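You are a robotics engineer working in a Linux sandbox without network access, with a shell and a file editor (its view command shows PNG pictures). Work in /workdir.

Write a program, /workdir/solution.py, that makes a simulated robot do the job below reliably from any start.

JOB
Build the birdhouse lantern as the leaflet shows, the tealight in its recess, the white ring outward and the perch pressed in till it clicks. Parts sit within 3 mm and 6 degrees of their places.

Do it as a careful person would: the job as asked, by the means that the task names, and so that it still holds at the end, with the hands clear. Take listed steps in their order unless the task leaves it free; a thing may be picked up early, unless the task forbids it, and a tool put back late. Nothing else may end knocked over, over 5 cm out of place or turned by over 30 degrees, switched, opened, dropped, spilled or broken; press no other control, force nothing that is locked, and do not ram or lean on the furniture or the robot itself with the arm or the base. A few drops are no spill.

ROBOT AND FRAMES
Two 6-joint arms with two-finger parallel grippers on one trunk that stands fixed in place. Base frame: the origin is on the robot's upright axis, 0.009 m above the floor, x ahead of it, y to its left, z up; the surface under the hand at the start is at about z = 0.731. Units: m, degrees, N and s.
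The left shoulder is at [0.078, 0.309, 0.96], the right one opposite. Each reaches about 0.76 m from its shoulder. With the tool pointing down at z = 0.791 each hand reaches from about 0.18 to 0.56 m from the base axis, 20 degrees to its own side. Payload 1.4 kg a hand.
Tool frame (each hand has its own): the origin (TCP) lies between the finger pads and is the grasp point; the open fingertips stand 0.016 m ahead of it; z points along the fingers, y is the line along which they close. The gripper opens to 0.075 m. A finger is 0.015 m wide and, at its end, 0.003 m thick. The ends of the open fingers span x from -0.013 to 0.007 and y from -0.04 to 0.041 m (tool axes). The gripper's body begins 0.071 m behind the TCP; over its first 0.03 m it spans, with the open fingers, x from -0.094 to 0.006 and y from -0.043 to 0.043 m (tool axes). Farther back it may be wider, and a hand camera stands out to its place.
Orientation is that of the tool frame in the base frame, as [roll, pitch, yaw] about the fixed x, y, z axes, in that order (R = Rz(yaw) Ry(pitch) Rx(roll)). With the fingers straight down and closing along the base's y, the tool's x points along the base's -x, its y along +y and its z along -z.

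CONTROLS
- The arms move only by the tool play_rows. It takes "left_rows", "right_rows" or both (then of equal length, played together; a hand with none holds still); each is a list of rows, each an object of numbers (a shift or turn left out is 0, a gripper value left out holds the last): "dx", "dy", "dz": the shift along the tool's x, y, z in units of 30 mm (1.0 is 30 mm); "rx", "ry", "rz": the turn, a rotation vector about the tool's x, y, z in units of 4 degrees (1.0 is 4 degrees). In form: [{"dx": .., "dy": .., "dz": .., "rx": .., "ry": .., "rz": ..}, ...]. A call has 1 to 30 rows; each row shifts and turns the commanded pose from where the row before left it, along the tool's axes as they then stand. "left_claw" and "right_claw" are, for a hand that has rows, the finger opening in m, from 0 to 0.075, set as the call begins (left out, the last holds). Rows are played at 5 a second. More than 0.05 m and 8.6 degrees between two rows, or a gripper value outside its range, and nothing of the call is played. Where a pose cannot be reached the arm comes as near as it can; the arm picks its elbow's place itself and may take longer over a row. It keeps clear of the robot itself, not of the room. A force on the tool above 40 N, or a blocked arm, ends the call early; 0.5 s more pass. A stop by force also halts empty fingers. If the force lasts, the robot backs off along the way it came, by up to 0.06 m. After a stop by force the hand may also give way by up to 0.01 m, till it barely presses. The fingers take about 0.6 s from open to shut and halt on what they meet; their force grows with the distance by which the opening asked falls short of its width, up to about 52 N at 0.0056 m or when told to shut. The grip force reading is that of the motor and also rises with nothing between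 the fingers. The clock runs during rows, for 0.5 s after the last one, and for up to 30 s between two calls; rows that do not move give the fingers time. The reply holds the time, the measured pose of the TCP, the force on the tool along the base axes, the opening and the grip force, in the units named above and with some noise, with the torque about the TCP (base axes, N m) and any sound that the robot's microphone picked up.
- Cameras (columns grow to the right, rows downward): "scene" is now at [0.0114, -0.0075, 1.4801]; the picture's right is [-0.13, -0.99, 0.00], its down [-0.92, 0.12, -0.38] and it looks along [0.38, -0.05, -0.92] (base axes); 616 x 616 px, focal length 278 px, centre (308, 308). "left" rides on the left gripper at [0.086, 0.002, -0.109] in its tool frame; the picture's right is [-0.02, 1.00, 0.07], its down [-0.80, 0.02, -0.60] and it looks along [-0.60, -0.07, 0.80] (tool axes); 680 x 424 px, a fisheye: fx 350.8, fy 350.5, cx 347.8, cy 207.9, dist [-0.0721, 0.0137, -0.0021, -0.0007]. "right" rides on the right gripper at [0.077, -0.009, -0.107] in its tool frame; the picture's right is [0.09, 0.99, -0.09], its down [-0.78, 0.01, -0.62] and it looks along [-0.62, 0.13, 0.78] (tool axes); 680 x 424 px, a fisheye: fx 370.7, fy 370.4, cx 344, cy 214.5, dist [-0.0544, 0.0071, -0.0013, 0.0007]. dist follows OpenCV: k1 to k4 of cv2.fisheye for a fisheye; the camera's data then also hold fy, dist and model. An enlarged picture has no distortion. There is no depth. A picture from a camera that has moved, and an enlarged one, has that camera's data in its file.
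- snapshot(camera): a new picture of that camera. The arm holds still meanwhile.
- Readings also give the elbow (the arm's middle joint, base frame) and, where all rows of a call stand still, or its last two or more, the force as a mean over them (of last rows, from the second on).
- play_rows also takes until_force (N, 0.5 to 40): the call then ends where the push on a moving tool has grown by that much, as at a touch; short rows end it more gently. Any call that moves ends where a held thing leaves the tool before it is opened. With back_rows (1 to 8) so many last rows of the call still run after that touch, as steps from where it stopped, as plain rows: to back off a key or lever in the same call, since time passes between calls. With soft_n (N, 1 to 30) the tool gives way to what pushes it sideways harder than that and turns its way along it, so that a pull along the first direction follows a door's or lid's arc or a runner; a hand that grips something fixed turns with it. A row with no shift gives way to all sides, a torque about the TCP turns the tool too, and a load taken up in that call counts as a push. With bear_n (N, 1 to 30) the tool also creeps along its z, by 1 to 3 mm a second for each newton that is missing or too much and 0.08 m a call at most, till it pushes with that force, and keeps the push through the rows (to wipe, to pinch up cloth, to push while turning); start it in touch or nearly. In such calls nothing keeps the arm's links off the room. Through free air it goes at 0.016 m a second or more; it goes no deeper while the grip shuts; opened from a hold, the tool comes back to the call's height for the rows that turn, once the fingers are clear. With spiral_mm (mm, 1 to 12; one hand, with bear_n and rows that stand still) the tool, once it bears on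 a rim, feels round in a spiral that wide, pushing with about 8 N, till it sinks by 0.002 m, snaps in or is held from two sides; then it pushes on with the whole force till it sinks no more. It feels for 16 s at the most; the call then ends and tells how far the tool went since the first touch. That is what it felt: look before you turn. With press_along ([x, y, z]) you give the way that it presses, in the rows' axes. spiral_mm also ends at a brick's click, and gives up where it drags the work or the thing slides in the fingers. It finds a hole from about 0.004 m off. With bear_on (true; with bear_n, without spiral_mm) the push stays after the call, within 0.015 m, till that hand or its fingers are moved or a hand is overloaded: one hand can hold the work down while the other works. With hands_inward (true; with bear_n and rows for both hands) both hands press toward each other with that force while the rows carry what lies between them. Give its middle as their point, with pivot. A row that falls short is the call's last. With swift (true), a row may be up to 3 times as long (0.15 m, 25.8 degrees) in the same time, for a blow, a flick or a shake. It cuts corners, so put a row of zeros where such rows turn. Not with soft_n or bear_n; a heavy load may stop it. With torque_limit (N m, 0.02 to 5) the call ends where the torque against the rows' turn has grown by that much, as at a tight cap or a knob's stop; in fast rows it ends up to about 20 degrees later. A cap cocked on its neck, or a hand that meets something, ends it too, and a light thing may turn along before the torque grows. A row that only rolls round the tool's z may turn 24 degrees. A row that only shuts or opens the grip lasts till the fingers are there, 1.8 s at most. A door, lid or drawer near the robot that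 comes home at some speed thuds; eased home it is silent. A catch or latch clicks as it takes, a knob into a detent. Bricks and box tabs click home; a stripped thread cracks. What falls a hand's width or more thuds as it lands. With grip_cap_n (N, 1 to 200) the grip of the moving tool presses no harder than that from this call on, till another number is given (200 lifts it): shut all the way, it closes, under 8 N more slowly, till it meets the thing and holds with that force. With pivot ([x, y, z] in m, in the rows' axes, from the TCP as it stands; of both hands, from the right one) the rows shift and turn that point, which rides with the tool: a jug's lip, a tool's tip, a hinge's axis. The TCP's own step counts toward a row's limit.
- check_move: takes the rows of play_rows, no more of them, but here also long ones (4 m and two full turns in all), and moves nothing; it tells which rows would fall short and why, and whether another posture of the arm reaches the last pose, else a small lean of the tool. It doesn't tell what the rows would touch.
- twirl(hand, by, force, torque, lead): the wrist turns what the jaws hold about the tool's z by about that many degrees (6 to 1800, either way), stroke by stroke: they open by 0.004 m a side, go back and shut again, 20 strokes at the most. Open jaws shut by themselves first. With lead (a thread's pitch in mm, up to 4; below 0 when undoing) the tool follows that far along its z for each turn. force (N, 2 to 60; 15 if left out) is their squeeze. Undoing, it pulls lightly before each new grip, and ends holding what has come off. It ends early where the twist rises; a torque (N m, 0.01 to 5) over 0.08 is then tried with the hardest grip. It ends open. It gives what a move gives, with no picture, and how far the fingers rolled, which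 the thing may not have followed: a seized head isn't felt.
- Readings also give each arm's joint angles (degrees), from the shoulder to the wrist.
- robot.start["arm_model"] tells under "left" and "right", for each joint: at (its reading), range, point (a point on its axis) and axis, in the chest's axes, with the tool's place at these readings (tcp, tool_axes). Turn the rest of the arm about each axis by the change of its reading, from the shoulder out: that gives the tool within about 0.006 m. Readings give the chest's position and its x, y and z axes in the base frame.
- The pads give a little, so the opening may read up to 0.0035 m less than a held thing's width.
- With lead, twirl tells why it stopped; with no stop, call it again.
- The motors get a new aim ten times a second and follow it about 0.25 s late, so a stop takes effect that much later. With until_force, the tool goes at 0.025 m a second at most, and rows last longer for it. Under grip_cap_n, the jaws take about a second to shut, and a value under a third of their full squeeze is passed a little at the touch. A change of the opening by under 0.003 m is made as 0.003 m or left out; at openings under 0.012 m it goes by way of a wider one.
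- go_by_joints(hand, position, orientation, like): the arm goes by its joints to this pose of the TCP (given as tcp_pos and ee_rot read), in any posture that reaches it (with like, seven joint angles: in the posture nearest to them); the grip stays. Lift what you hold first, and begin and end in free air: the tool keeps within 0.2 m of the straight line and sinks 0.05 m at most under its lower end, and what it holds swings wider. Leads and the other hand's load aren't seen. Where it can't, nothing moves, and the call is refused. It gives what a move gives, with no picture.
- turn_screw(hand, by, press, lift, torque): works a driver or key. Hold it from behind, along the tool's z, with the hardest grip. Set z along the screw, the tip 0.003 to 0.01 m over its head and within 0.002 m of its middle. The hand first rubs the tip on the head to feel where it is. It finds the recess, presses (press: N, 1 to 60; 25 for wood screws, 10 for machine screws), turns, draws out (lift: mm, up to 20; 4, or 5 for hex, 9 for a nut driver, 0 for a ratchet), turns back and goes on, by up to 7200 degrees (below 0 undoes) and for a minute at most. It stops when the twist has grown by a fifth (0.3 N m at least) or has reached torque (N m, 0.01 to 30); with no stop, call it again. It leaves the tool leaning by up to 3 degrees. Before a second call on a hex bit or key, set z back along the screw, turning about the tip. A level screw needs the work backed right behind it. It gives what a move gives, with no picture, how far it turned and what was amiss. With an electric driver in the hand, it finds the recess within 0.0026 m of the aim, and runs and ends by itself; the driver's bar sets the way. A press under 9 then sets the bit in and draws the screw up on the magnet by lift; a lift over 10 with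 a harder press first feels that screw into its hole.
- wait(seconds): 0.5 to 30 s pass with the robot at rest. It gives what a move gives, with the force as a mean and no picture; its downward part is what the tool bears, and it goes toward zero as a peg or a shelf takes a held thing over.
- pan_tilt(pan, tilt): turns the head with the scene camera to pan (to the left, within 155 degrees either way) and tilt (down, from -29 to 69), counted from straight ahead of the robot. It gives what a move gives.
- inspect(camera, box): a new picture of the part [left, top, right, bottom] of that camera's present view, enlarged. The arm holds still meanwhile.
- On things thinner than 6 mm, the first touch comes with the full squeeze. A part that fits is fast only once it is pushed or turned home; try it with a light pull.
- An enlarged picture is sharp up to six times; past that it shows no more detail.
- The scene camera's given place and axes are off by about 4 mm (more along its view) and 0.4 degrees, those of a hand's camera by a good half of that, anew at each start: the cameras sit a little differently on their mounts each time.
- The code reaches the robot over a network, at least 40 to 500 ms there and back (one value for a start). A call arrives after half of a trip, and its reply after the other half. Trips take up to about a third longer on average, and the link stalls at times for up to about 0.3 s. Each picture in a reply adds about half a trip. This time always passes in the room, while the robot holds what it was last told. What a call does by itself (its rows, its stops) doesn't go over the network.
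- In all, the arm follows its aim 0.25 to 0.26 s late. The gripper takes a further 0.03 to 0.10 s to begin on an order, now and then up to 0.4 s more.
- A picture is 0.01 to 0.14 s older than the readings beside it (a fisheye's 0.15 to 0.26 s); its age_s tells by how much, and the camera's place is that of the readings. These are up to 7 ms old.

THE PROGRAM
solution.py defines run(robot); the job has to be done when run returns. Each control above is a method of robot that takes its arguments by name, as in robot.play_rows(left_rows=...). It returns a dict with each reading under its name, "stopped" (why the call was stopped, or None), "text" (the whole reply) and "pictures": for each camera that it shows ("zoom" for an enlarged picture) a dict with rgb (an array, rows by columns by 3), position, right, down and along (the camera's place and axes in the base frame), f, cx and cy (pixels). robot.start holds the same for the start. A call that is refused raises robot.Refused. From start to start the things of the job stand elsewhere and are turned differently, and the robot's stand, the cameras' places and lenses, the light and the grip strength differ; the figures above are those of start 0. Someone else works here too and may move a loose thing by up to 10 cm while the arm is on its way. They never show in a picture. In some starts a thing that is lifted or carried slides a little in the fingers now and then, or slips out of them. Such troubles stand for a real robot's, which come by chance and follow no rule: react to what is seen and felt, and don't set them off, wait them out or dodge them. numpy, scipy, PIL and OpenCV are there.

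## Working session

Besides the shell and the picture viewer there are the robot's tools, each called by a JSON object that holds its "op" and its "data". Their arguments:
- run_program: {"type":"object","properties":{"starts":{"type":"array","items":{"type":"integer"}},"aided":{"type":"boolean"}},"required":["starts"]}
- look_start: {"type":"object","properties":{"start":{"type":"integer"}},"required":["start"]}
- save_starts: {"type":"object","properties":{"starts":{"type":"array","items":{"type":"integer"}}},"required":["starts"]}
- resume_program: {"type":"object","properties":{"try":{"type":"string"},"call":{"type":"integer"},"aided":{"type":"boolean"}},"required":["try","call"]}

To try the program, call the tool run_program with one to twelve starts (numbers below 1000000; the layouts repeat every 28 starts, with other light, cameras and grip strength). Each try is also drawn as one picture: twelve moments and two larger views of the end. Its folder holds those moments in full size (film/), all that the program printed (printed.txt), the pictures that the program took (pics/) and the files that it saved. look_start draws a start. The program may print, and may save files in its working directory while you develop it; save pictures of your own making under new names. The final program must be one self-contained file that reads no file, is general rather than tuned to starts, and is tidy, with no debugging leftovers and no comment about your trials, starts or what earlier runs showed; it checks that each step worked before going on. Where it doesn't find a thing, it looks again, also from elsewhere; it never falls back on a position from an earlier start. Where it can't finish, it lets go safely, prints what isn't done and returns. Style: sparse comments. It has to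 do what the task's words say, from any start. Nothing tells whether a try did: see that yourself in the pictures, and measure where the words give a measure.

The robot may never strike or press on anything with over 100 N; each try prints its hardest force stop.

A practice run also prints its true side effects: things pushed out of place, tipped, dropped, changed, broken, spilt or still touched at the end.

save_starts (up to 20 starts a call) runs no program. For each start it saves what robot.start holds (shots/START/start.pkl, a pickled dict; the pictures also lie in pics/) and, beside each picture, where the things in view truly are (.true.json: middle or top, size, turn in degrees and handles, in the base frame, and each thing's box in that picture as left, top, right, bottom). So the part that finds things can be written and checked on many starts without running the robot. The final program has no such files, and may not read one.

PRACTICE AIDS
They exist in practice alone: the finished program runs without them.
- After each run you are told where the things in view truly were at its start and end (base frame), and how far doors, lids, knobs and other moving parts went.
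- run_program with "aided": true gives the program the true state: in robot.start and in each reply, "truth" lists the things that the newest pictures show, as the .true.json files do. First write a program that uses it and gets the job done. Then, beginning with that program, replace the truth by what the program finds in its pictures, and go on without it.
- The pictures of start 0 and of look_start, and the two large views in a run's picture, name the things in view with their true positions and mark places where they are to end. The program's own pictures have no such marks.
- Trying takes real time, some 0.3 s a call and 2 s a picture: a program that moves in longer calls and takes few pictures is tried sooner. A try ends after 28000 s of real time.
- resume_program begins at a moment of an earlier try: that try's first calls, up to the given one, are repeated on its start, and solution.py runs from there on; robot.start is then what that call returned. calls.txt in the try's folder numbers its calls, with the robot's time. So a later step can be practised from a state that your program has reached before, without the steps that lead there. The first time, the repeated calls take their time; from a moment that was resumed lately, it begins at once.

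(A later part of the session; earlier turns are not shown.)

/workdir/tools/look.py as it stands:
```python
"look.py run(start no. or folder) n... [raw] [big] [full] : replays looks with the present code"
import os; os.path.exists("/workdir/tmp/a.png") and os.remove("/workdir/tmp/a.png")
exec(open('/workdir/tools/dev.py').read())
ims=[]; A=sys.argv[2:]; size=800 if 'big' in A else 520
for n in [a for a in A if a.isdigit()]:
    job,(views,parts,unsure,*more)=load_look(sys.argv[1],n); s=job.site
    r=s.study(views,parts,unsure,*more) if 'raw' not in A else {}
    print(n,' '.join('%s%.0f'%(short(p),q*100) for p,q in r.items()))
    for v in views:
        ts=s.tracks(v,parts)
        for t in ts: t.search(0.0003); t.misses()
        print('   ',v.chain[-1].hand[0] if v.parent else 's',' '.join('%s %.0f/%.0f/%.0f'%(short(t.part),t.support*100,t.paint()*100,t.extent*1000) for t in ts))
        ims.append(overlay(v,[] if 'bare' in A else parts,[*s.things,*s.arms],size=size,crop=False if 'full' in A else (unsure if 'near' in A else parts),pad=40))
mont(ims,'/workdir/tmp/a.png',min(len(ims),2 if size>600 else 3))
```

{"op": "run_program", "data": {"starts": [73,82,58,62,66,71,74]}}

```text
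start 73: the program ran to its end; ended at 844 s after 606 calls; force stops 1, the hardest at 41 N; side effects: none; picture: runs/060_start73/film.png
truly, at the start (base frame, m): birdhouse floor middle [0.374, -0.148, 0.741], turned -178.0 degrees; corner post middle [0.329, 0.142, 0.783], turned 68.0 degrees; corner post middle [0.39, 0.118, 0.783], turned -107.0 degrees; corner post middle [0.307, 0.087, 0.783], turned 165.0 degrees; corner post middle [0.368, 0.062, 0.783], turned 61.0 degrees; entrance wall middle [0.464, -0.442, 0.8], turned -110.0 degrees; low wall middle [0.442, -0.315, 0.778], turned 70.0 degrees; low wall middle [0.404, -0.42, 0.778], turned 70.0 degrees; gable wall middle [0.502, -0.337, 0.8], turned -110.0 degrees; roof middle [0.54, 0.065, 0.771], turned -68.0 degrees; wooden bird middle [0.215, -0.395, 0.757], turned 22.0 degrees; battery tealight middle [0.695, 0.127, 0.752], turned 35.0 degrees; perch middle [0.329, -0.332, 0.74], turned -71.0 degrees; warp roller middle [0.38, 0.323, 0.748], turned -5.0 degrees; bead cup middle [0.414, 0.498, 0.744], turned -105.0 degrees; warp roller middle [0.459, 0.307, 0.748], turned 4.0 degrees
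truly, at the end (base frame, m): birdhouse floor middle [0.374, -0.142, 0.741], turned -178.0 degrees; corner post middle [0.323, -0.101, 0.783], turned 89.0 degrees; corner post middle [0.423, -0.098, 0.783], turned 4.0 degrees; corner post middle [0.425, -0.182, 0.783], turned -90.0 degrees; corner post middle [0.326, -0.185, 0.783], turned -177.0 degrees; entrance wall middle [0.376, -0.184, 0.811], turned 2.0 degrees; low wall middle [0.424, -0.14, 0.789], turned 92.0 degrees; low wall middle [0.324, -0.143, 0.789], turned -88.0 degrees; gable wall middle [0.373, -0.101, 0.811], turned -178.0 degrees; roof middle [0.375, -0.142, 0.857], turned -178.0 degrees; wooden bird middle [0.254, -0.365, 0.74], turned -3.0 degrees; perch middle [0.376, -0.202, 0.789], turned 2.0 degrees; napkin holder middle [0.228, -0.613, 0.747], turned -99.0 degrees; bead cup middle [0.414, 0.498, 0.744], turned -105.0 degrees

start 82: the program ran to its end; ended at 1054 s after 729 calls; force stops 0; side effects: none; picture: runs/060_start82/film.png
truly, at the start (base frame, m): birdhouse floor middle [0.341, -0.016, 0.755], turned 88.0 degrees; corner post middle [0.496, 0.281, 0.796], turned 109.0 degrees; corner post middle [0.557, 0.302, 0.796], turned -161.0 degrees; corner post middle [0.515, 0.225, 0.796], turned -166.0 degrees; corner post middle [0.577, 0.246, 0.796], turned -161.0 degrees; entrance wall middle [0.575, -0.2, 0.813], turned -100.0 degrees; low wall middle [0.513, -0.189, 0.791], turned 80.0 degrees; low wall middle [0.494, -0.298, 0.791], turned 80.0 degrees; gable wall middle [0.556, -0.309, 0.813], turned -100.0 degrees; roof middle [0.387, 0.192, 0.784], turned -83.0 degrees; wooden bird middle [0.526, 0.024, 0.771], turned 6.0 degrees; battery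 tealight middle [0.779, 0.181, 0.765], turned 104.0 degrees; perch middle [0.484, -0.019, 0.754], turned -125.0 degrees; warp roller middle [0.365, 0.462, 0.763], turned -20.0 degrees; bead cup middle [0.378, 0.621, 0.758], turned -51.0 degrees; warp roller middle [0.447, 0.45, 0.763], turned -11.0 degrees
truly, at the end (base frame, m): birdhouse floor middle [0.341, -0.097, 0.755], turned 66.0 degrees; corner post middle [0.283, -0.125, 0.796], turned 153.0 degrees; corner post middle [0.323, -0.035, 0.796], turned 69.0 degrees; entrance wall middle [0.379, -0.114, 0.824], turned 66.0 degrees; low wall middle [0.361, -0.051, 0.802], turned -24.0 degrees; low wall middle [0.321, -0.142, 0.802], turned 156.0 degrees; gable wall middle [0.304, -0.08, 0.824], turned -114.0 degrees; roof middle [0.342, -0.098, 0.869], turned -114.0 degrees; wooden bird middle [0.34, -0.102, 0.919], turned 64.0 degrees; perch middle [0.395, -0.121, 0.802], turned 66.0 degrees; warp roller middle [0.365, 0.462, 0.763], turned -20.0 degrees; napkin holder middle [0.352, -0.495, 0.76], turned -96.0 degrees; bead cup middle [0.378, 0.621, 0.758], turned -51.0 degrees; thumb nut middle [0.383, 0.714, 0.754], turned -67.0 degrees

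start 58: the program ran to its end; ended at 1006 s after 788 calls; force stops 0; side effects: none; picture: runs/060_start58/film.png
truly, at the start (base frame, m): birdhouse floor middle [0.429, -0.042, 0.753], turned -112.0 degrees; corner post middle [0.565, 0.214, 0.794], turned 94.0 degrees; corner post middle [0.628, 0.218, 0.794], turned 102.0 degrees; corner post middle [0.569, 0.157, 0.794], turned -168.0 degrees; corner post middle [0.632, 0.161, 0.794], turned -176.0 degrees; entrance wall middle [0.642, -0.292, 0.81], turned -82.0 degrees; low wall middle [0.567, -0.194, 0.789], turned 99.0 degrees; low wall middle [0.582, -0.301, 0.789], turned 98.0 degrees; gable wall middle [0.626, -0.186, 0.81], turned -82.0 degrees; roof middle [0.394, 0.18, 0.782], turned 152.0 degrees; wooden bird middle [0.37, -0.216, 0.769], turned -129.0 degrees; battery tealight middle [0.488, 0.254, 0.764], turned -120.0 degrees; perch middle [0.474, -0.198, 0.752], turned -102.0 degrees; warp roller middle [0.315, 0.341, 0.762], turned -1.0 degrees; bead cup middle [0.3, 0.562, 0.758], turned -39.0 degrees; warp roller middle [0.415, 0.346, 0.762], turned 4.0 degrees
truly, at the end (base frame, m): birdhouse floor middle [0.433, -0.044, 0.753], turned -111.0 degrees; corner post middle [0.413, 0.015, 0.794], turned 69.0 degrees; corner post middle [0.453, -0.104, 0.794], turned -109.0 degrees; corner post middle [0.377, -0.075, 0.794], turned 158.0 degrees; entrance wall middle [0.395, -0.03, 0.821], turned -111.0 degrees; low wall middle [0.45, 0.0, 0.8], turned -21.0 degrees; low wall middle [0.415, -0.089, 0.8], turned -21.0 degrees; gable wall middle [0.47, -0.059, 0.821], turned -111.0 degrees; roof middle [0.434, -0.045, 0.865], turned -111.0 degrees; wooden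 bird middle [0.436, -0.041, 0.913], turned -111.0 degrees; battery tealight middle [0.432, -0.044, 0.774], turned -54.0 degrees; perch middle [0.379, -0.024, 0.799], turned -112.0 degrees; bead cup middle [0.3, 0.562, 0.758], turned -39.0 degrees; thumb nut middle [0.355, 0.614, 0.753], turned -98.0 degrees; warp roller middle [0.315, 0.341, 0.762], turned -1.0 degrees; thumb nut middle [0.332, 0.768, 0.753], turned -142.0 degrees

start 62: the program ran to its end; ended at 1874 s after 1215 calls; force stops 0; side effects: none; picture: runs/060_start62/film.png
truly, at the start (base frame, m): birdhouse floor middle [0.472, -0.078, 0.754], turned 40.0 degrees; corner post middle [0.675, 0.105, 0.795], turned 56.0 degrees; corner post middle [0.728, 0.069, 0.795], turned -41.0 degrees; corner post middle [0.642, 0.057, 0.795], turned -26.0 degrees; corner post middle [0.695, 0.021, 0.795], turned 146.0 degrees; entrance wall middle [0.453, -0.283, 0.811], turned -124.0 degrees; low wall middle [0.401, -0.249, 0.79], turned 56.0 degrees; low wall middle [0.341, -0.34, 0.79], turned 56.0 degrees; gable wall middle [0.393, -0.374, 0.811], turned -124.0 degrees; roof middle [0.527, 0.122, 0.783], turned -108.0 degrees; wooden bird middle [0.372, 0.029, 0.769], turned -3.0 degrees; battery tealight middle [0.342, -0.129, 0.764], turned 137.0 degrees; perch middle [0.298, -0.08, 0.753], turned -129.0 degrees; wall rack middle [0.399, -0.313, 0.755], turned -124.0 degrees; leaflet middle [0.601, -0.375, 0.886], turned -129.0 degrees; warp roller middle [0.609, 0.323, 0.762], turned -39.0 degrees
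truly, at the end (base frame, m): birdhouse floor middle [0.483, -0.082, 0.754], turned 40.0 degrees; corner post middle [0.494, -0.019, 0.795], turned 41.0 degrees; corner post middle [0.548, -0.082, 0.795], turned -50.0 degrees; corner post middle [0.472, -0.145, 0.795], turned -138.0 degrees; corner post middle [0.419, -0.082, 0.795], turned 128.0 degrees; entrance wall middle [0.457, -0.05, 0.822], turned -140.0 degrees; low wall middle [0.445, -0.114, 0.801], turned -50.0 degrees; low wall middle [0.521, -0.05, 0.801], turned 131.0 degrees; gable wall middle [0.51, -0.113, 0.822], turned -140.0 degrees; roof middle [0.484, -0.082, 0.867], turned -140.0 degrees; wooden bird middle [0.488, -0.079, 0.916], turned -141.0 degrees; battery tealight middle [0.483, -0.082, 0.775], turned -50.0 degrees; perch middle [0.446, -0.036, 0.8], turned -140.0 degrees; napkin holder middle [0.059, -0.422, 0.76], turned -133.0 degrees; bead handle middle [0.227, -0.549, 0.764], turned -55.0 degrees; bead handle middle [0.191, -0.641, 0.764], turned -66.0 degrees

start 66: the program ran to its end; ended at 1791 s after 1271 calls; force stops 0; side effects: none; picture: runs/060_start66/film.png
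truly, at the start (base frame, m): birdhouse floor middle [0.494, 0.051, 0.753], turned -88.0 degrees; corner post middle [0.517, 0.354, 0.793], turned 167.0 degrees; corner post middle [0.579, 0.348, 0.793], turned 175.0 degrees; corner post middle [0.512, 0.297, 0.793], turned -90.0 degrees; corner post middle [0.574, 0.292, 0.793], turned -87.0 degrees; entrance wall middle [0.67, -0.182, 0.809], turned -91.0 degrees; low wall middle [0.611, -0.075, 0.788], turned 89.0 degrees; low wall middle [0.609, -0.181, 0.788], turned 89.0 degrees; gable wall middle [0.671, -0.075, 0.809], turned -91.0 degrees; roof middle [0.357, 0.222, 0.781], turned -71.0 degrees; wooden bird middle [0.504, -0.091, 0.768], turned 64.0 degrees; battery tealight middle [0.444, -0.087, 0.763], turned 38.0 degrees; perch middle [0.529, -0.174, 0.752], turned -74.0 degrees; post rack middle [0.541, 0.275, 0.753], turned -95.0 degrees; spring comb middle [0.453, 0.442, 0.763], turned 10.0 degrees; warp roller middle [0.22, 0.435, 0.761], turned 14.0 degrees
truly, at the end (base frame, m): birdhouse floor middle [0.467, 0.08, 0.753], turned -110.0 degrees; corner post middle [0.445, 0.138, 0.793], turned 73.0 degrees; corner post middle [0.413, 0.049, 0.793], turned 158.0 degrees; corner post middle [0.488, 0.022, 0.793], turned -108.0 degrees; entrance wall middle [0.504, 0.067, 0.819], turned 70.0 degrees; low wall middle [0.483, 0.125, 0.798], turned -19.0 degrees; low wall middle [0.451, 0.035, 0.798], turned -20.0 degrees; gable wall middle [0.43, 0.093, 0.819], turned -110.0 degrees; roof middle [0.468, 0.08, 0.863], turned -109.0 degrees; wooden bird middle [0.467, 0.075, 0.911], turned 69.0 degrees; battery tealight middle [0.467, 0.079, 0.773], turned 117.0 degrees; perch middle [0.521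, 0.061, 0.798], turned 69.0 degrees; warp roller middle [0.22, 0.435, 0.761], turned 14.0 degrees; bead cup middle [0.278, 0.583, 0.757], turned -46.0 degrees; warp roller middle [0.381, 0.469, 0.761], turned 11.0 degrees

start 71: the program ran to its end; ended at 1183 s after 728 calls; force stops 0; side effects: none; picture: runs/060_start71/film.png
truly, at the start (base frame, m): birdhouse floor middle [0.501, -0.071, 0.752], turned -117.0 degrees; corner post middle [0.49, -0.222, 0.797], turned 46.0 degrees; corner post middle [0.534, -0.276, 0.797], turned -141.0 degrees; corner post middle [0.441, -0.263, 0.797], turned 39.0 degrees; corner post middle [0.485, -0.317, 0.797], turned 129.0 degrees; entrance wall middle [0.678, 0.018, 0.815], turned -121.0 degrees; low wall middle [0.681, 0.154, 0.792], turned 59.0 degrees; low wall middle [0.622, 0.051, 0.792], turned 59.0 degrees; gable wall middle [0.739, 0.119, 0.815], turned -121.0 degrees; roof middle [0.553, 0.17, 0.784], turned 60.0 degrees; wooden bird middle [0.324, -0.065, 0.77], turned -152.0 degrees; battery tealight middle [0.579, -0.169, 0.763], turned -142.0 degrees; perch middle [0.377, -0.203, 0.751], turned -118.0 degrees; post rack middle [0.447, -0.303, 0.752], turned -141.0 degrees; bead handle middle [0.369, -0.513, 0.763], turned -27.0 degrees; napkin holder middle [0.156, -0.411, 0.758], turned -129.0 degrees
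truly, at the end (base frame, m): birdhouse floor middle [0.481, -0.055, 0.752], turned -103.0 degrees; corner post middle [0.45, 0.007, 0.797], turned 77.0 degrees; corner post middle [0.513, -0.117, 0.797], turned -101.0 degrees; corner post middle [0.537, -0.014, 0.797], turned -14.0 degrees; corner post middle [0.426, -0.096, 0.797], turned 165.0 degrees; entrance wall middle [0.439, -0.044, 0.826], turned -103.0 degrees; low wall middle [0.469, -0.107, 0.803], turned 167.0 degrees; low wall middle [0.493, -0.003, 0.803], turned -13.0 degrees; roof middle [0.483, -0.055, 0.875], turned 77.0 degrees; wooden bird middle [0.485, -0.049, 0.929], turned -103.0 degrees; battery tealight middle [0.48, -0.055, 0.775], turned -73.0 degrees; perch middle [0.42, -0.04, 0.803], turned -103.0 degrees; napkin holder middle [0.156, -0.411, 0.758], turned -129.0 degrees; bead handle middle [0.27, -0.578, 0.763], turned -25.0 degrees; bead handle middle [0.369, -0.513, 0.763], turned -27.0 degrees; leaflet middle [0.297, -0.816, 0.884], turned -120.0 degrees

start 74: the program ran to its end; ended at 887 s after 446 calls; force stops 0; side effects: none; picture: runs/060_start74/film.png
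truly, at the start (base frame, m): birdhouse floor middle [0.523, -0.062, 0.741], turned 152.0 degrees; corner post middle [0.419, -0.338, 0.785], turned 57.0 degrees; corner post middle [0.367, -0.294, 0.785], turned 148.0 degrees; corner post middle [0.459, -0.291, 0.785], turned 137.0 degrees; corner post middle [0.407, -0.247, 0.785], turned -32.0 degrees; entrance wall middle [0.698, 0.16, 0.802], turned 64.0 degrees; low wall middle [0.707, 0.027, 0.779], turned -116.0 degrees; low wall middle [0.758, 0.131, 0.779], turned -116.0 degrees; gable wall middle [0.647, 0.056, 0.802], turned 64.0 degrees; roof middle [0.548, 0.181, 0.772], turned 52.0 degrees; wooden bird middle [0.35, 0.027, 0.758], turned -25.0 degrees; battery tealight middle [0.308, -0.167, 0.752], turned -88.0 degrees; perch middle [0.386, -0.068, 0.74], turned -100.0 degrees; post rack middle [0.447, -0.253, 0.741], turned 49.0 degrees; bead handle middle [0.344, -0.444, 0.751], turned -30.0 degrees; napkin holder middle [0.131, -0.411, 0.747], turned -128.0 degrees
truly, at the end (base frame, m): birdhouse floor middle [0.523, -0.063, 0.741], turned 152.0 degrees; corner post middle [0.497, 0.0, 0.785], turned 61.0 degrees; corner post middle [0.457, -0.077, 0.785], turned 152.0 degrees; corner post middle [0.548, -0.125, 0.785], turned -117.0 degrees; corner post middle [0.589, -0.049, 0.785], turned -28.0 degrees; entrance wall middle [0.673, 0.133, 0.802], turned 58.0 degrees; low wall middle [0.477, -0.038, 0.791], turned -118.0 degrees; low wall middle [0.735, 0.098, 0.779], turned -122.0 degrees; gable wall middle [0.622, 0.028, 0.802], turned 58.0 degrees; roof middle [0.504, 0.261, 0.772], turned 27.0 degrees; wooden bird middle [0.35, 0.027, 0.758], turned -25.0 degrees; battery tealight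 middle [0.523, -0.063, 0.763], turned -24.0 degrees; perch middle [0.386, -0.068, 0.74], turned -100.0 degrees; napkin holder middle [0.131, -0.411, 0.747], turned -128.0 degrees; bead handle middle [0.309, -0.549, 0.751], turned -46.0 degrees; bead handle middle [0.344, -0.444, 0.751], turned -30.0 degrees
```

```bash
cd /workdir; cat tools/sum.sh; for s in 73 74; do echo == $s; grep -v '^ L\|^   miss\|grip c\|force on the tool changed' runs/060_start$s/log.txt | cut -c1-220; done
```

```text
#!/bin/bash
# sum.sh <start|folder>... : only plans, setbacks, stops
for s in "$@"; do d=$(ls -d /workdir/runs/*_start$s /workdir/runs/$s 2>/dev/null | tail -1); echo "== $(basename $d)"
python3 - $d/log.txt <<'PY'
import sys,re
out=[];L=0;reach=0
for l in open(sys.argv[1]):
    l=l.rstrip()
    if m:=re.match(r' L(\d+)',l): L=int(m[1])
    elif m:=re.match(r'PLAN c(\d+) t\d+ cpu\d+ (...).*? ([\d.]+) (l|r)\w+ (\[\[.*\]\]) pitch (\S+) (\S+) skew (\S+) slide (\S+)',l):
        out.append('|L%d %s%s %s%s%s'%(L+1,m[2],m[3],m[4],'>'*m[5].count('], ['),(' sk'+m[8] if m[8]!='0/0' else '')+'_'*('RELAY' in l)))
    elif 'out of reach :' in l:
        j=re.search(r'joint (\d)',l); t='J'+(j[1] if j else '?')
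        if out[-1]!=t: out.append(t)
    elif l.startswith('  !'):
        l=re.sub(r'stops so far: \d+, the hardest at \d+ N','',l); t=re.sub(r'stopped in row \d+ \(\w+ hand\): the force on the tool changed by.*got','',l).strip()
        if len(t)>7: out.append(t[:90])
    elif l.startswith(('   miss','   press','  grip','  view','front')): pass
    else: out.append(('@L%d '%L if l.startswith(('Setback','TROUBLE')) else '')+l.strip()[:110])
print(' '.join(out))
PY
done
== 73
PLAN c17 t144 cpu54 tealight 5.5 left [[0.0, 0.0, 18.0]] pitch 40 40 skew 0/0 slide 0.003 [0. 0.] 
  view dropped scene
  view dropped left
Setback: the tealight is not where it was
HUNT c32 tealight / 12 83 None [685. 206. 756.] lean 0  2s
PLAN c32 t195 cpu74 tealight 5.7 left [[0.0, 0.0, 18.0]] pitch 50 50 skew 0/0 slide 0.0015 [0. 0.] 
PLAN c68 t247 cpu80 post 0.0 right [[0.0, 0.0, 69.0]] pitch 10 10 skew 0/0 slide 0 [ 49. -41.] 
PLAN c108 t305 cpu85 post 0.0 right [[0.0, 0.0, 70.0]] pitch -10 -10 skew 0/0 slide 0 [-50. -42.] 
PLAN c146 t360 cpu89 post 0.0 left [[0.0, 0.0, 70.0]] pitch 20 20 skew 0/0 slide 0 [-50.  42.] 
PLAN c183 t410 cpu93 post 0.3 left [[0.0, 0.0, 70.0]] pitch 40 40 skew 0/0 slide 0 [50. 42.] 
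PLAN c240 t525 cpu103 low wall 0.1 right [[0.0, 0.0, 70.0]] pitch 0 0 skew 0/0 slide 0 [-50.   0.] 
PLAN c300 t656 cpu111 low wall 0.1 right [[0.0, 0.0, 70.0]] pitch 10 10 skew 0/0 slide 0 [50.  0.] 
PLAN c341 t752 cpu132 entrance wall 0.0 right [[0.0, 0.0, 106.0]] pitch 10 10 skew 0/0 slide 0 [  0. -42.] 
PLAN c384 t845 cpu137 gable wall 0.0 right [[0.0, 0.0, 106.0]] pitch 10 10 skew 0/0 slide 0 [ 0. 42.] 
PLAN c427 t940 cpu152 perch 4.6 right [[-32.0, 0.0, 0.0]] pitch 0 0 skew 0/0 slide 0.0 [ 310. -400.] RELAY
PLAN c449 t967 cpu154 perch 1.6 right [[-32.0, 0.0, 0.0]] pitch 40 40 skew 0/0 slide 0 [ 0. -2.] 
  !c502 heard: snap
PLAN c508 t1079 cpu162 roof 0.3 left [[0.0, 0.0, 69.0]] pitch 40 40 skew 0/0 slide 0.002 [0. 0.] 
ROOF off -0.0
PLAN c546 t1148 cpu168 bird 4.9 right [[3.0, 0.0, 29.0]] pitch 10 10 skew 5/0 slide 0.001 [0. 0.] 
  view dropped right
  view dropped right
Setback: the bird does not sit in the hand as planned
PLAN c557 t1163 cpu169 bird 11.3 right [[-28.0, 0.0, 16.0], [0.0, 0.0, 4.0], [3.0, 0.0, 29.0]] pitch 10 10 skew 0/0 slide 0.001 [0. 0.] 
  view dropped left
Setback: the bird is not where it was
PLAN c573 t1201 cpu170 bird 11.5 right [[-28.0, 0.0, 15.0], [0.0, 0.0, 4.0], [3.0, 0.0, 29.0]] pitch 22 30 skew 0/0 slide 0.001 [0. 0.] 
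  view dropped left
Setback: the bird is not where it was
PLAN c589 t1239 cpu171 bird 11.5 right [[-29.0, 0.0, 15.0], [0.0, 0.0, 4.0], [3.0, 0.0, 29.0]] pitch 22 20 skew 0/0 slide 0.001 [0. 0.] 
  view dropped left
Setback: the bird is not where it was
TROUBLE the bird is not where it was
ASIDE c596 bird
  !c602 stopped in row 2 (right hand): the force on the tool passed its limit at 41 N (the readings are from after the stop); the commanded pose is now the measured one
UNDONE ['bird']
END calls 606 scale 0.998 level 0.7285
== 74
PLAN c17 t88 cpu27 tealight 0.2 right [[0.0, 0.0, 13.0]] pitch -10 -10 skew 0/0 slide 0.0015 [0. 0.] 
  view dropped right
Setback: the tealight is not where it was
HUNT c33 tealight / 5 75 None [ 236. -157.  756.] lean 0  3s
PLAN c33 t132 cpu38 tealight 0.3 right [[0.0, 0.0, 13.0]] pitch -10 -10 skew 0/0 slide 0.0015 [0. 0.] 
PLAN c88 t205 cpu45 post 0.0 right [[0.0, 0.0, 72.0]] pitch 10 10 skew 0/0 slide 0 [51. 43.] 
PLAN c136 t273 cpu50 post 0.1 right [[0.0, 0.0, 72.0]] pitch 30 30 skew 0/0 slide 0 [ 51. -43.] 
PLAN c173 t326 cpu55 post 0.1 right [[0.0, 0.0, 72.0]] pitch 30 30 skew 0/0 slide 0 [-51.  43.] 
PLAN c210 t377 cpu59 post 0.2 right [[0.0, 0.0, 72.0]] pitch 40 40 skew 0/0 slide 0 [-51. -43.] 
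SHOVE c248 wall rack gab r 8.5 (-36 0 -21)
shoved (-29 -4 -22)
SHOVE c274 wall rack gab r 4.0 (-36 0 -21)
shoved (-30 -4 -22)
SHOVE c303 wall rack gab r 2.5 (-18 -31 -10)
shoved (-18 -30 -10)
PLAN c332 t899 cpu305 low wall 5.3 right [[-14.0, 0.0, 74.0]] pitch 60 60 skew 5/0 slide 0.01 [51.  0.] 
SHOVE c373 roof roo l 0.0 (-45 78 -25)
shoved (-43 80 -25)
SHOVE c399 wall rack gab r 4.4 (-78 45 -45)
  view dropped scene
Setback: the gable wall is not where it was
HUNT c418 gable wall / 47 24 / 94 wall rack [622.  17. 802.] lean 18  27s
SHOVE c418 wall rack gab r 5.4 (-78 45 -45)
  view dropped scene
Setback: the gable wall is not where it was
HUNT c437 gable wall / 46 33 37 27 / 85 wall rack [622.  16. 802.] lean 20  51s
SHOVE c437 wall rack gab r 6.7 (-78 45 -45)
  view dropped scene
  view dropped right
Setback: the gable wall is not where it was
TROUBLE the gable wall is not where it was
UNDONE ['low wall', 'entrance wall', 'gable wall', 'perch', 'roof', 'bird']
END calls 446 scale 1.023 level 0.7384
```

```bash
cd /workdir && for s in 82 58 62 66 71; do echo == $s; grep -v '^ L\|^   miss\|grip c\|force on the tool changed\|view dropped' runs/060_start$s/log.txt | grep -v '^PLAN' | cut -c1-160; done
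```

```text
== 82
DRAG c17 tealight left [-120.    0.] 8N
HUNT c40 tealight / 16 36 81 None [689. 178. 756.] lean 0  2s
dragged [-89.9 -4.3 0.6 | -0.0 -0.0 6.7]
SHOVE c416 floor low r 0.0 (0 -80 -22)
HUNT c442 roof / 13 98 None [388. 256. 781.] lean 0  3s
shoved (1 -81 -22)
  !c635 heard: snap
ROOF off -0.2
ROOF off -0.2
UNDONE []
END calls 729 scale 0.978 level 0.7441
== 58
SHOVE c327 wall rack low r 1.4 (-36 0 -21)
shoved (-33 -2 -22)
  !c657 heard: snap
  !c676 heard: thud stopped in row 5 (left hand): the held thing left the tool; the commanded pose is now the measured one
Setback: the roof slipped out of the fingers
HUNT c685 roof / 89 None [395. 175. 783.] lean 0  1s
ROOF off 0.8
ROOF off 0.4
UNDONE []
END calls 788 scale 0.954 level 0.7471
== 62
Setback: the tealight is not where it was
HUNT c32 tealight / 12 87 None [ 257. -159.  756.] lean 0  2s
SHOVE c82 post rack pos l 2.2 (-16 9 -0)
shoved (-5 4 4)
Setback: the low wall does not go in
Setback: the low wall does not go in
  !c1102 heard: snap
ROOF off 0.1
ROOF off 0.9
UNDONE []
END calls 1215 scale 0.974 level 0.7454
== 66
SHOVE c285 wall rack low r 4.5 (-18 -31 -21)
shoved (-16 -29 -21)
SHOVE c357 wall rack ent r 0.5 (-18 -31 -21)
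shoved (-15 -27 -22)
SHOVE c383 wall rack ent r 0.0 (-18 -31 -21)
shoved (-15 -28 -21)
SHOVE c410 wall rack ent r 0.1 (-18 -31 -21)
shoved (-17 -28 -21)
SHOVE c501 wall rack ent r 0.2 (-18 -31 -21)
shoved (-19 -27 -21)
SHOVE c527 wall rack ent r 0.1 (-18 -31 -21)
shoved (-17 -28 -21)
SHOVE c554 wall rack ent r 0.1 (-18 -31 -21)
shoved (-19 -28 -21)
SHOVE c581 wall rack ent r 0.1 (-18 -31 -21)
shoved (-18 -28 -21)
SHOVE c607 wall rack ent r 0.2 (-18 -31 -21)
shoved (-17 -29 -21)
SHOVE c634 floor low l 0.0 (-28 28 -22)
shoved (-29 27 -21)
Setback: the entrance wall does not go in
  !c1175 heard: snap
ROOF off 0.3
ROOF off 0.9
UNDONE []
END calls 1271 scale 0.952 level 0.7388
== 71
SHOVE c232 wall rack low r 9.6 (45 -78 10)
shoved (48 -57 13)
SHOVE c257 wall rack low r 4.7 (0 -90 10)
Setback: the low wall has shifted
SHOVE c263 wall rack low r 5.1 (0 -90 10)
shoved (2 -88 10)
Setback: the low wall has slid in the hand
Setback: the entrance wall has shifted
  !c571 heard: snap
ROOF off 0.9
ROOF off 0.1
UNDONE []
END calls 728 scale 1.049 level 0.7469
```

```bash
cd /workdir && awk '/^PLAN.* bird /{p=1} p' runs/060_start73/log.txt | cut -c1-200 | head -24; n=$(awk '/^PLAN.* bird /{p=1} p&&/^ L/{print substr($1,2); exit}' runs/060_start73/log.txt); python3 tools/look.py 060_start73 $((n+1)) $((n+2)) $((n+3)) full
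```

```text
PLAN c546 t1148 cpu168 bird 4.9 right [[3.0, 0.0, 29.0]] pitch 10 10 skew 5/0 slide 0.001 [0. 0.] 
  view dropped right
 L104 c551 sr bir74 bir[-0.0 -0.1 0.0 | -0.0 -0.0 -0.3]
  view dropped right
 L105 c553 r 
  grip c555 12.3 mm 58.1 N
 L106 c557 r bir*44 bir*[-37.5 -0.2 -20.3 | -0.5 -25.1 0.1]
Setback: the bird does not sit in the hand as planned
PLAN c557 t1163 cpu169 bird 11.3 right [[-28.0, 0.0, 16.0], [0.0, 0.0, 4.0], [3.0, 0.0, 29.0]] pitch 10 10 skew 0/0 slide 0.001 [0. 0.] 
  view dropped left
 L107 c564 lr bir*38 bir*[0.1 0.1 -1.4 | -0.4 -1.5 0.2]
Setback: the bird is not where it was
PLAN c573 t1201 cpu170 bird 11.5 right [[-28.0, 0.0, 15.0], [0.0, 0.0, 4.0], [3.0, 0.0, 29.0]] pitch 22 30 skew 0/0 slide 0.001 [0. 0.] 
  view dropped left
 L108 c580 lr bir*37 bir*[-0.9 -0.1 -0.8 | -0.3 -0.5 0.1]
Setback: the bird is not where it was
PLAN c589 t1239 cpu171 bird 11.5 right [[-29.0, 0.0, 15.0], [0.0, 0.0, 4.0], [3.0, 0.0, 29.0]] pitch 22 20 skew 0/0 slide 0.001 [0. 0.] 
  view dropped left
 L109 c596 lr bir*36 bir*[-1.0 0.1 -1.0 | 0.0 -0.8 -0.1]
Setback: the bird is not where it was
TROUBLE the bird is not where it was
ASIDE c596 bird
  !c602 stopped in row 2 (right hand): the force on the tool passed its limit at 41 N (the readings are from after the stop); the commanded pose is now the measured one
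UNDONE ['bird']
105 
    r bir 6/0/166
106 bir*42
    r bir* 85/21/106
107 bir*38
    l bir* 33/53/213
    r bir* 78/14/136
```

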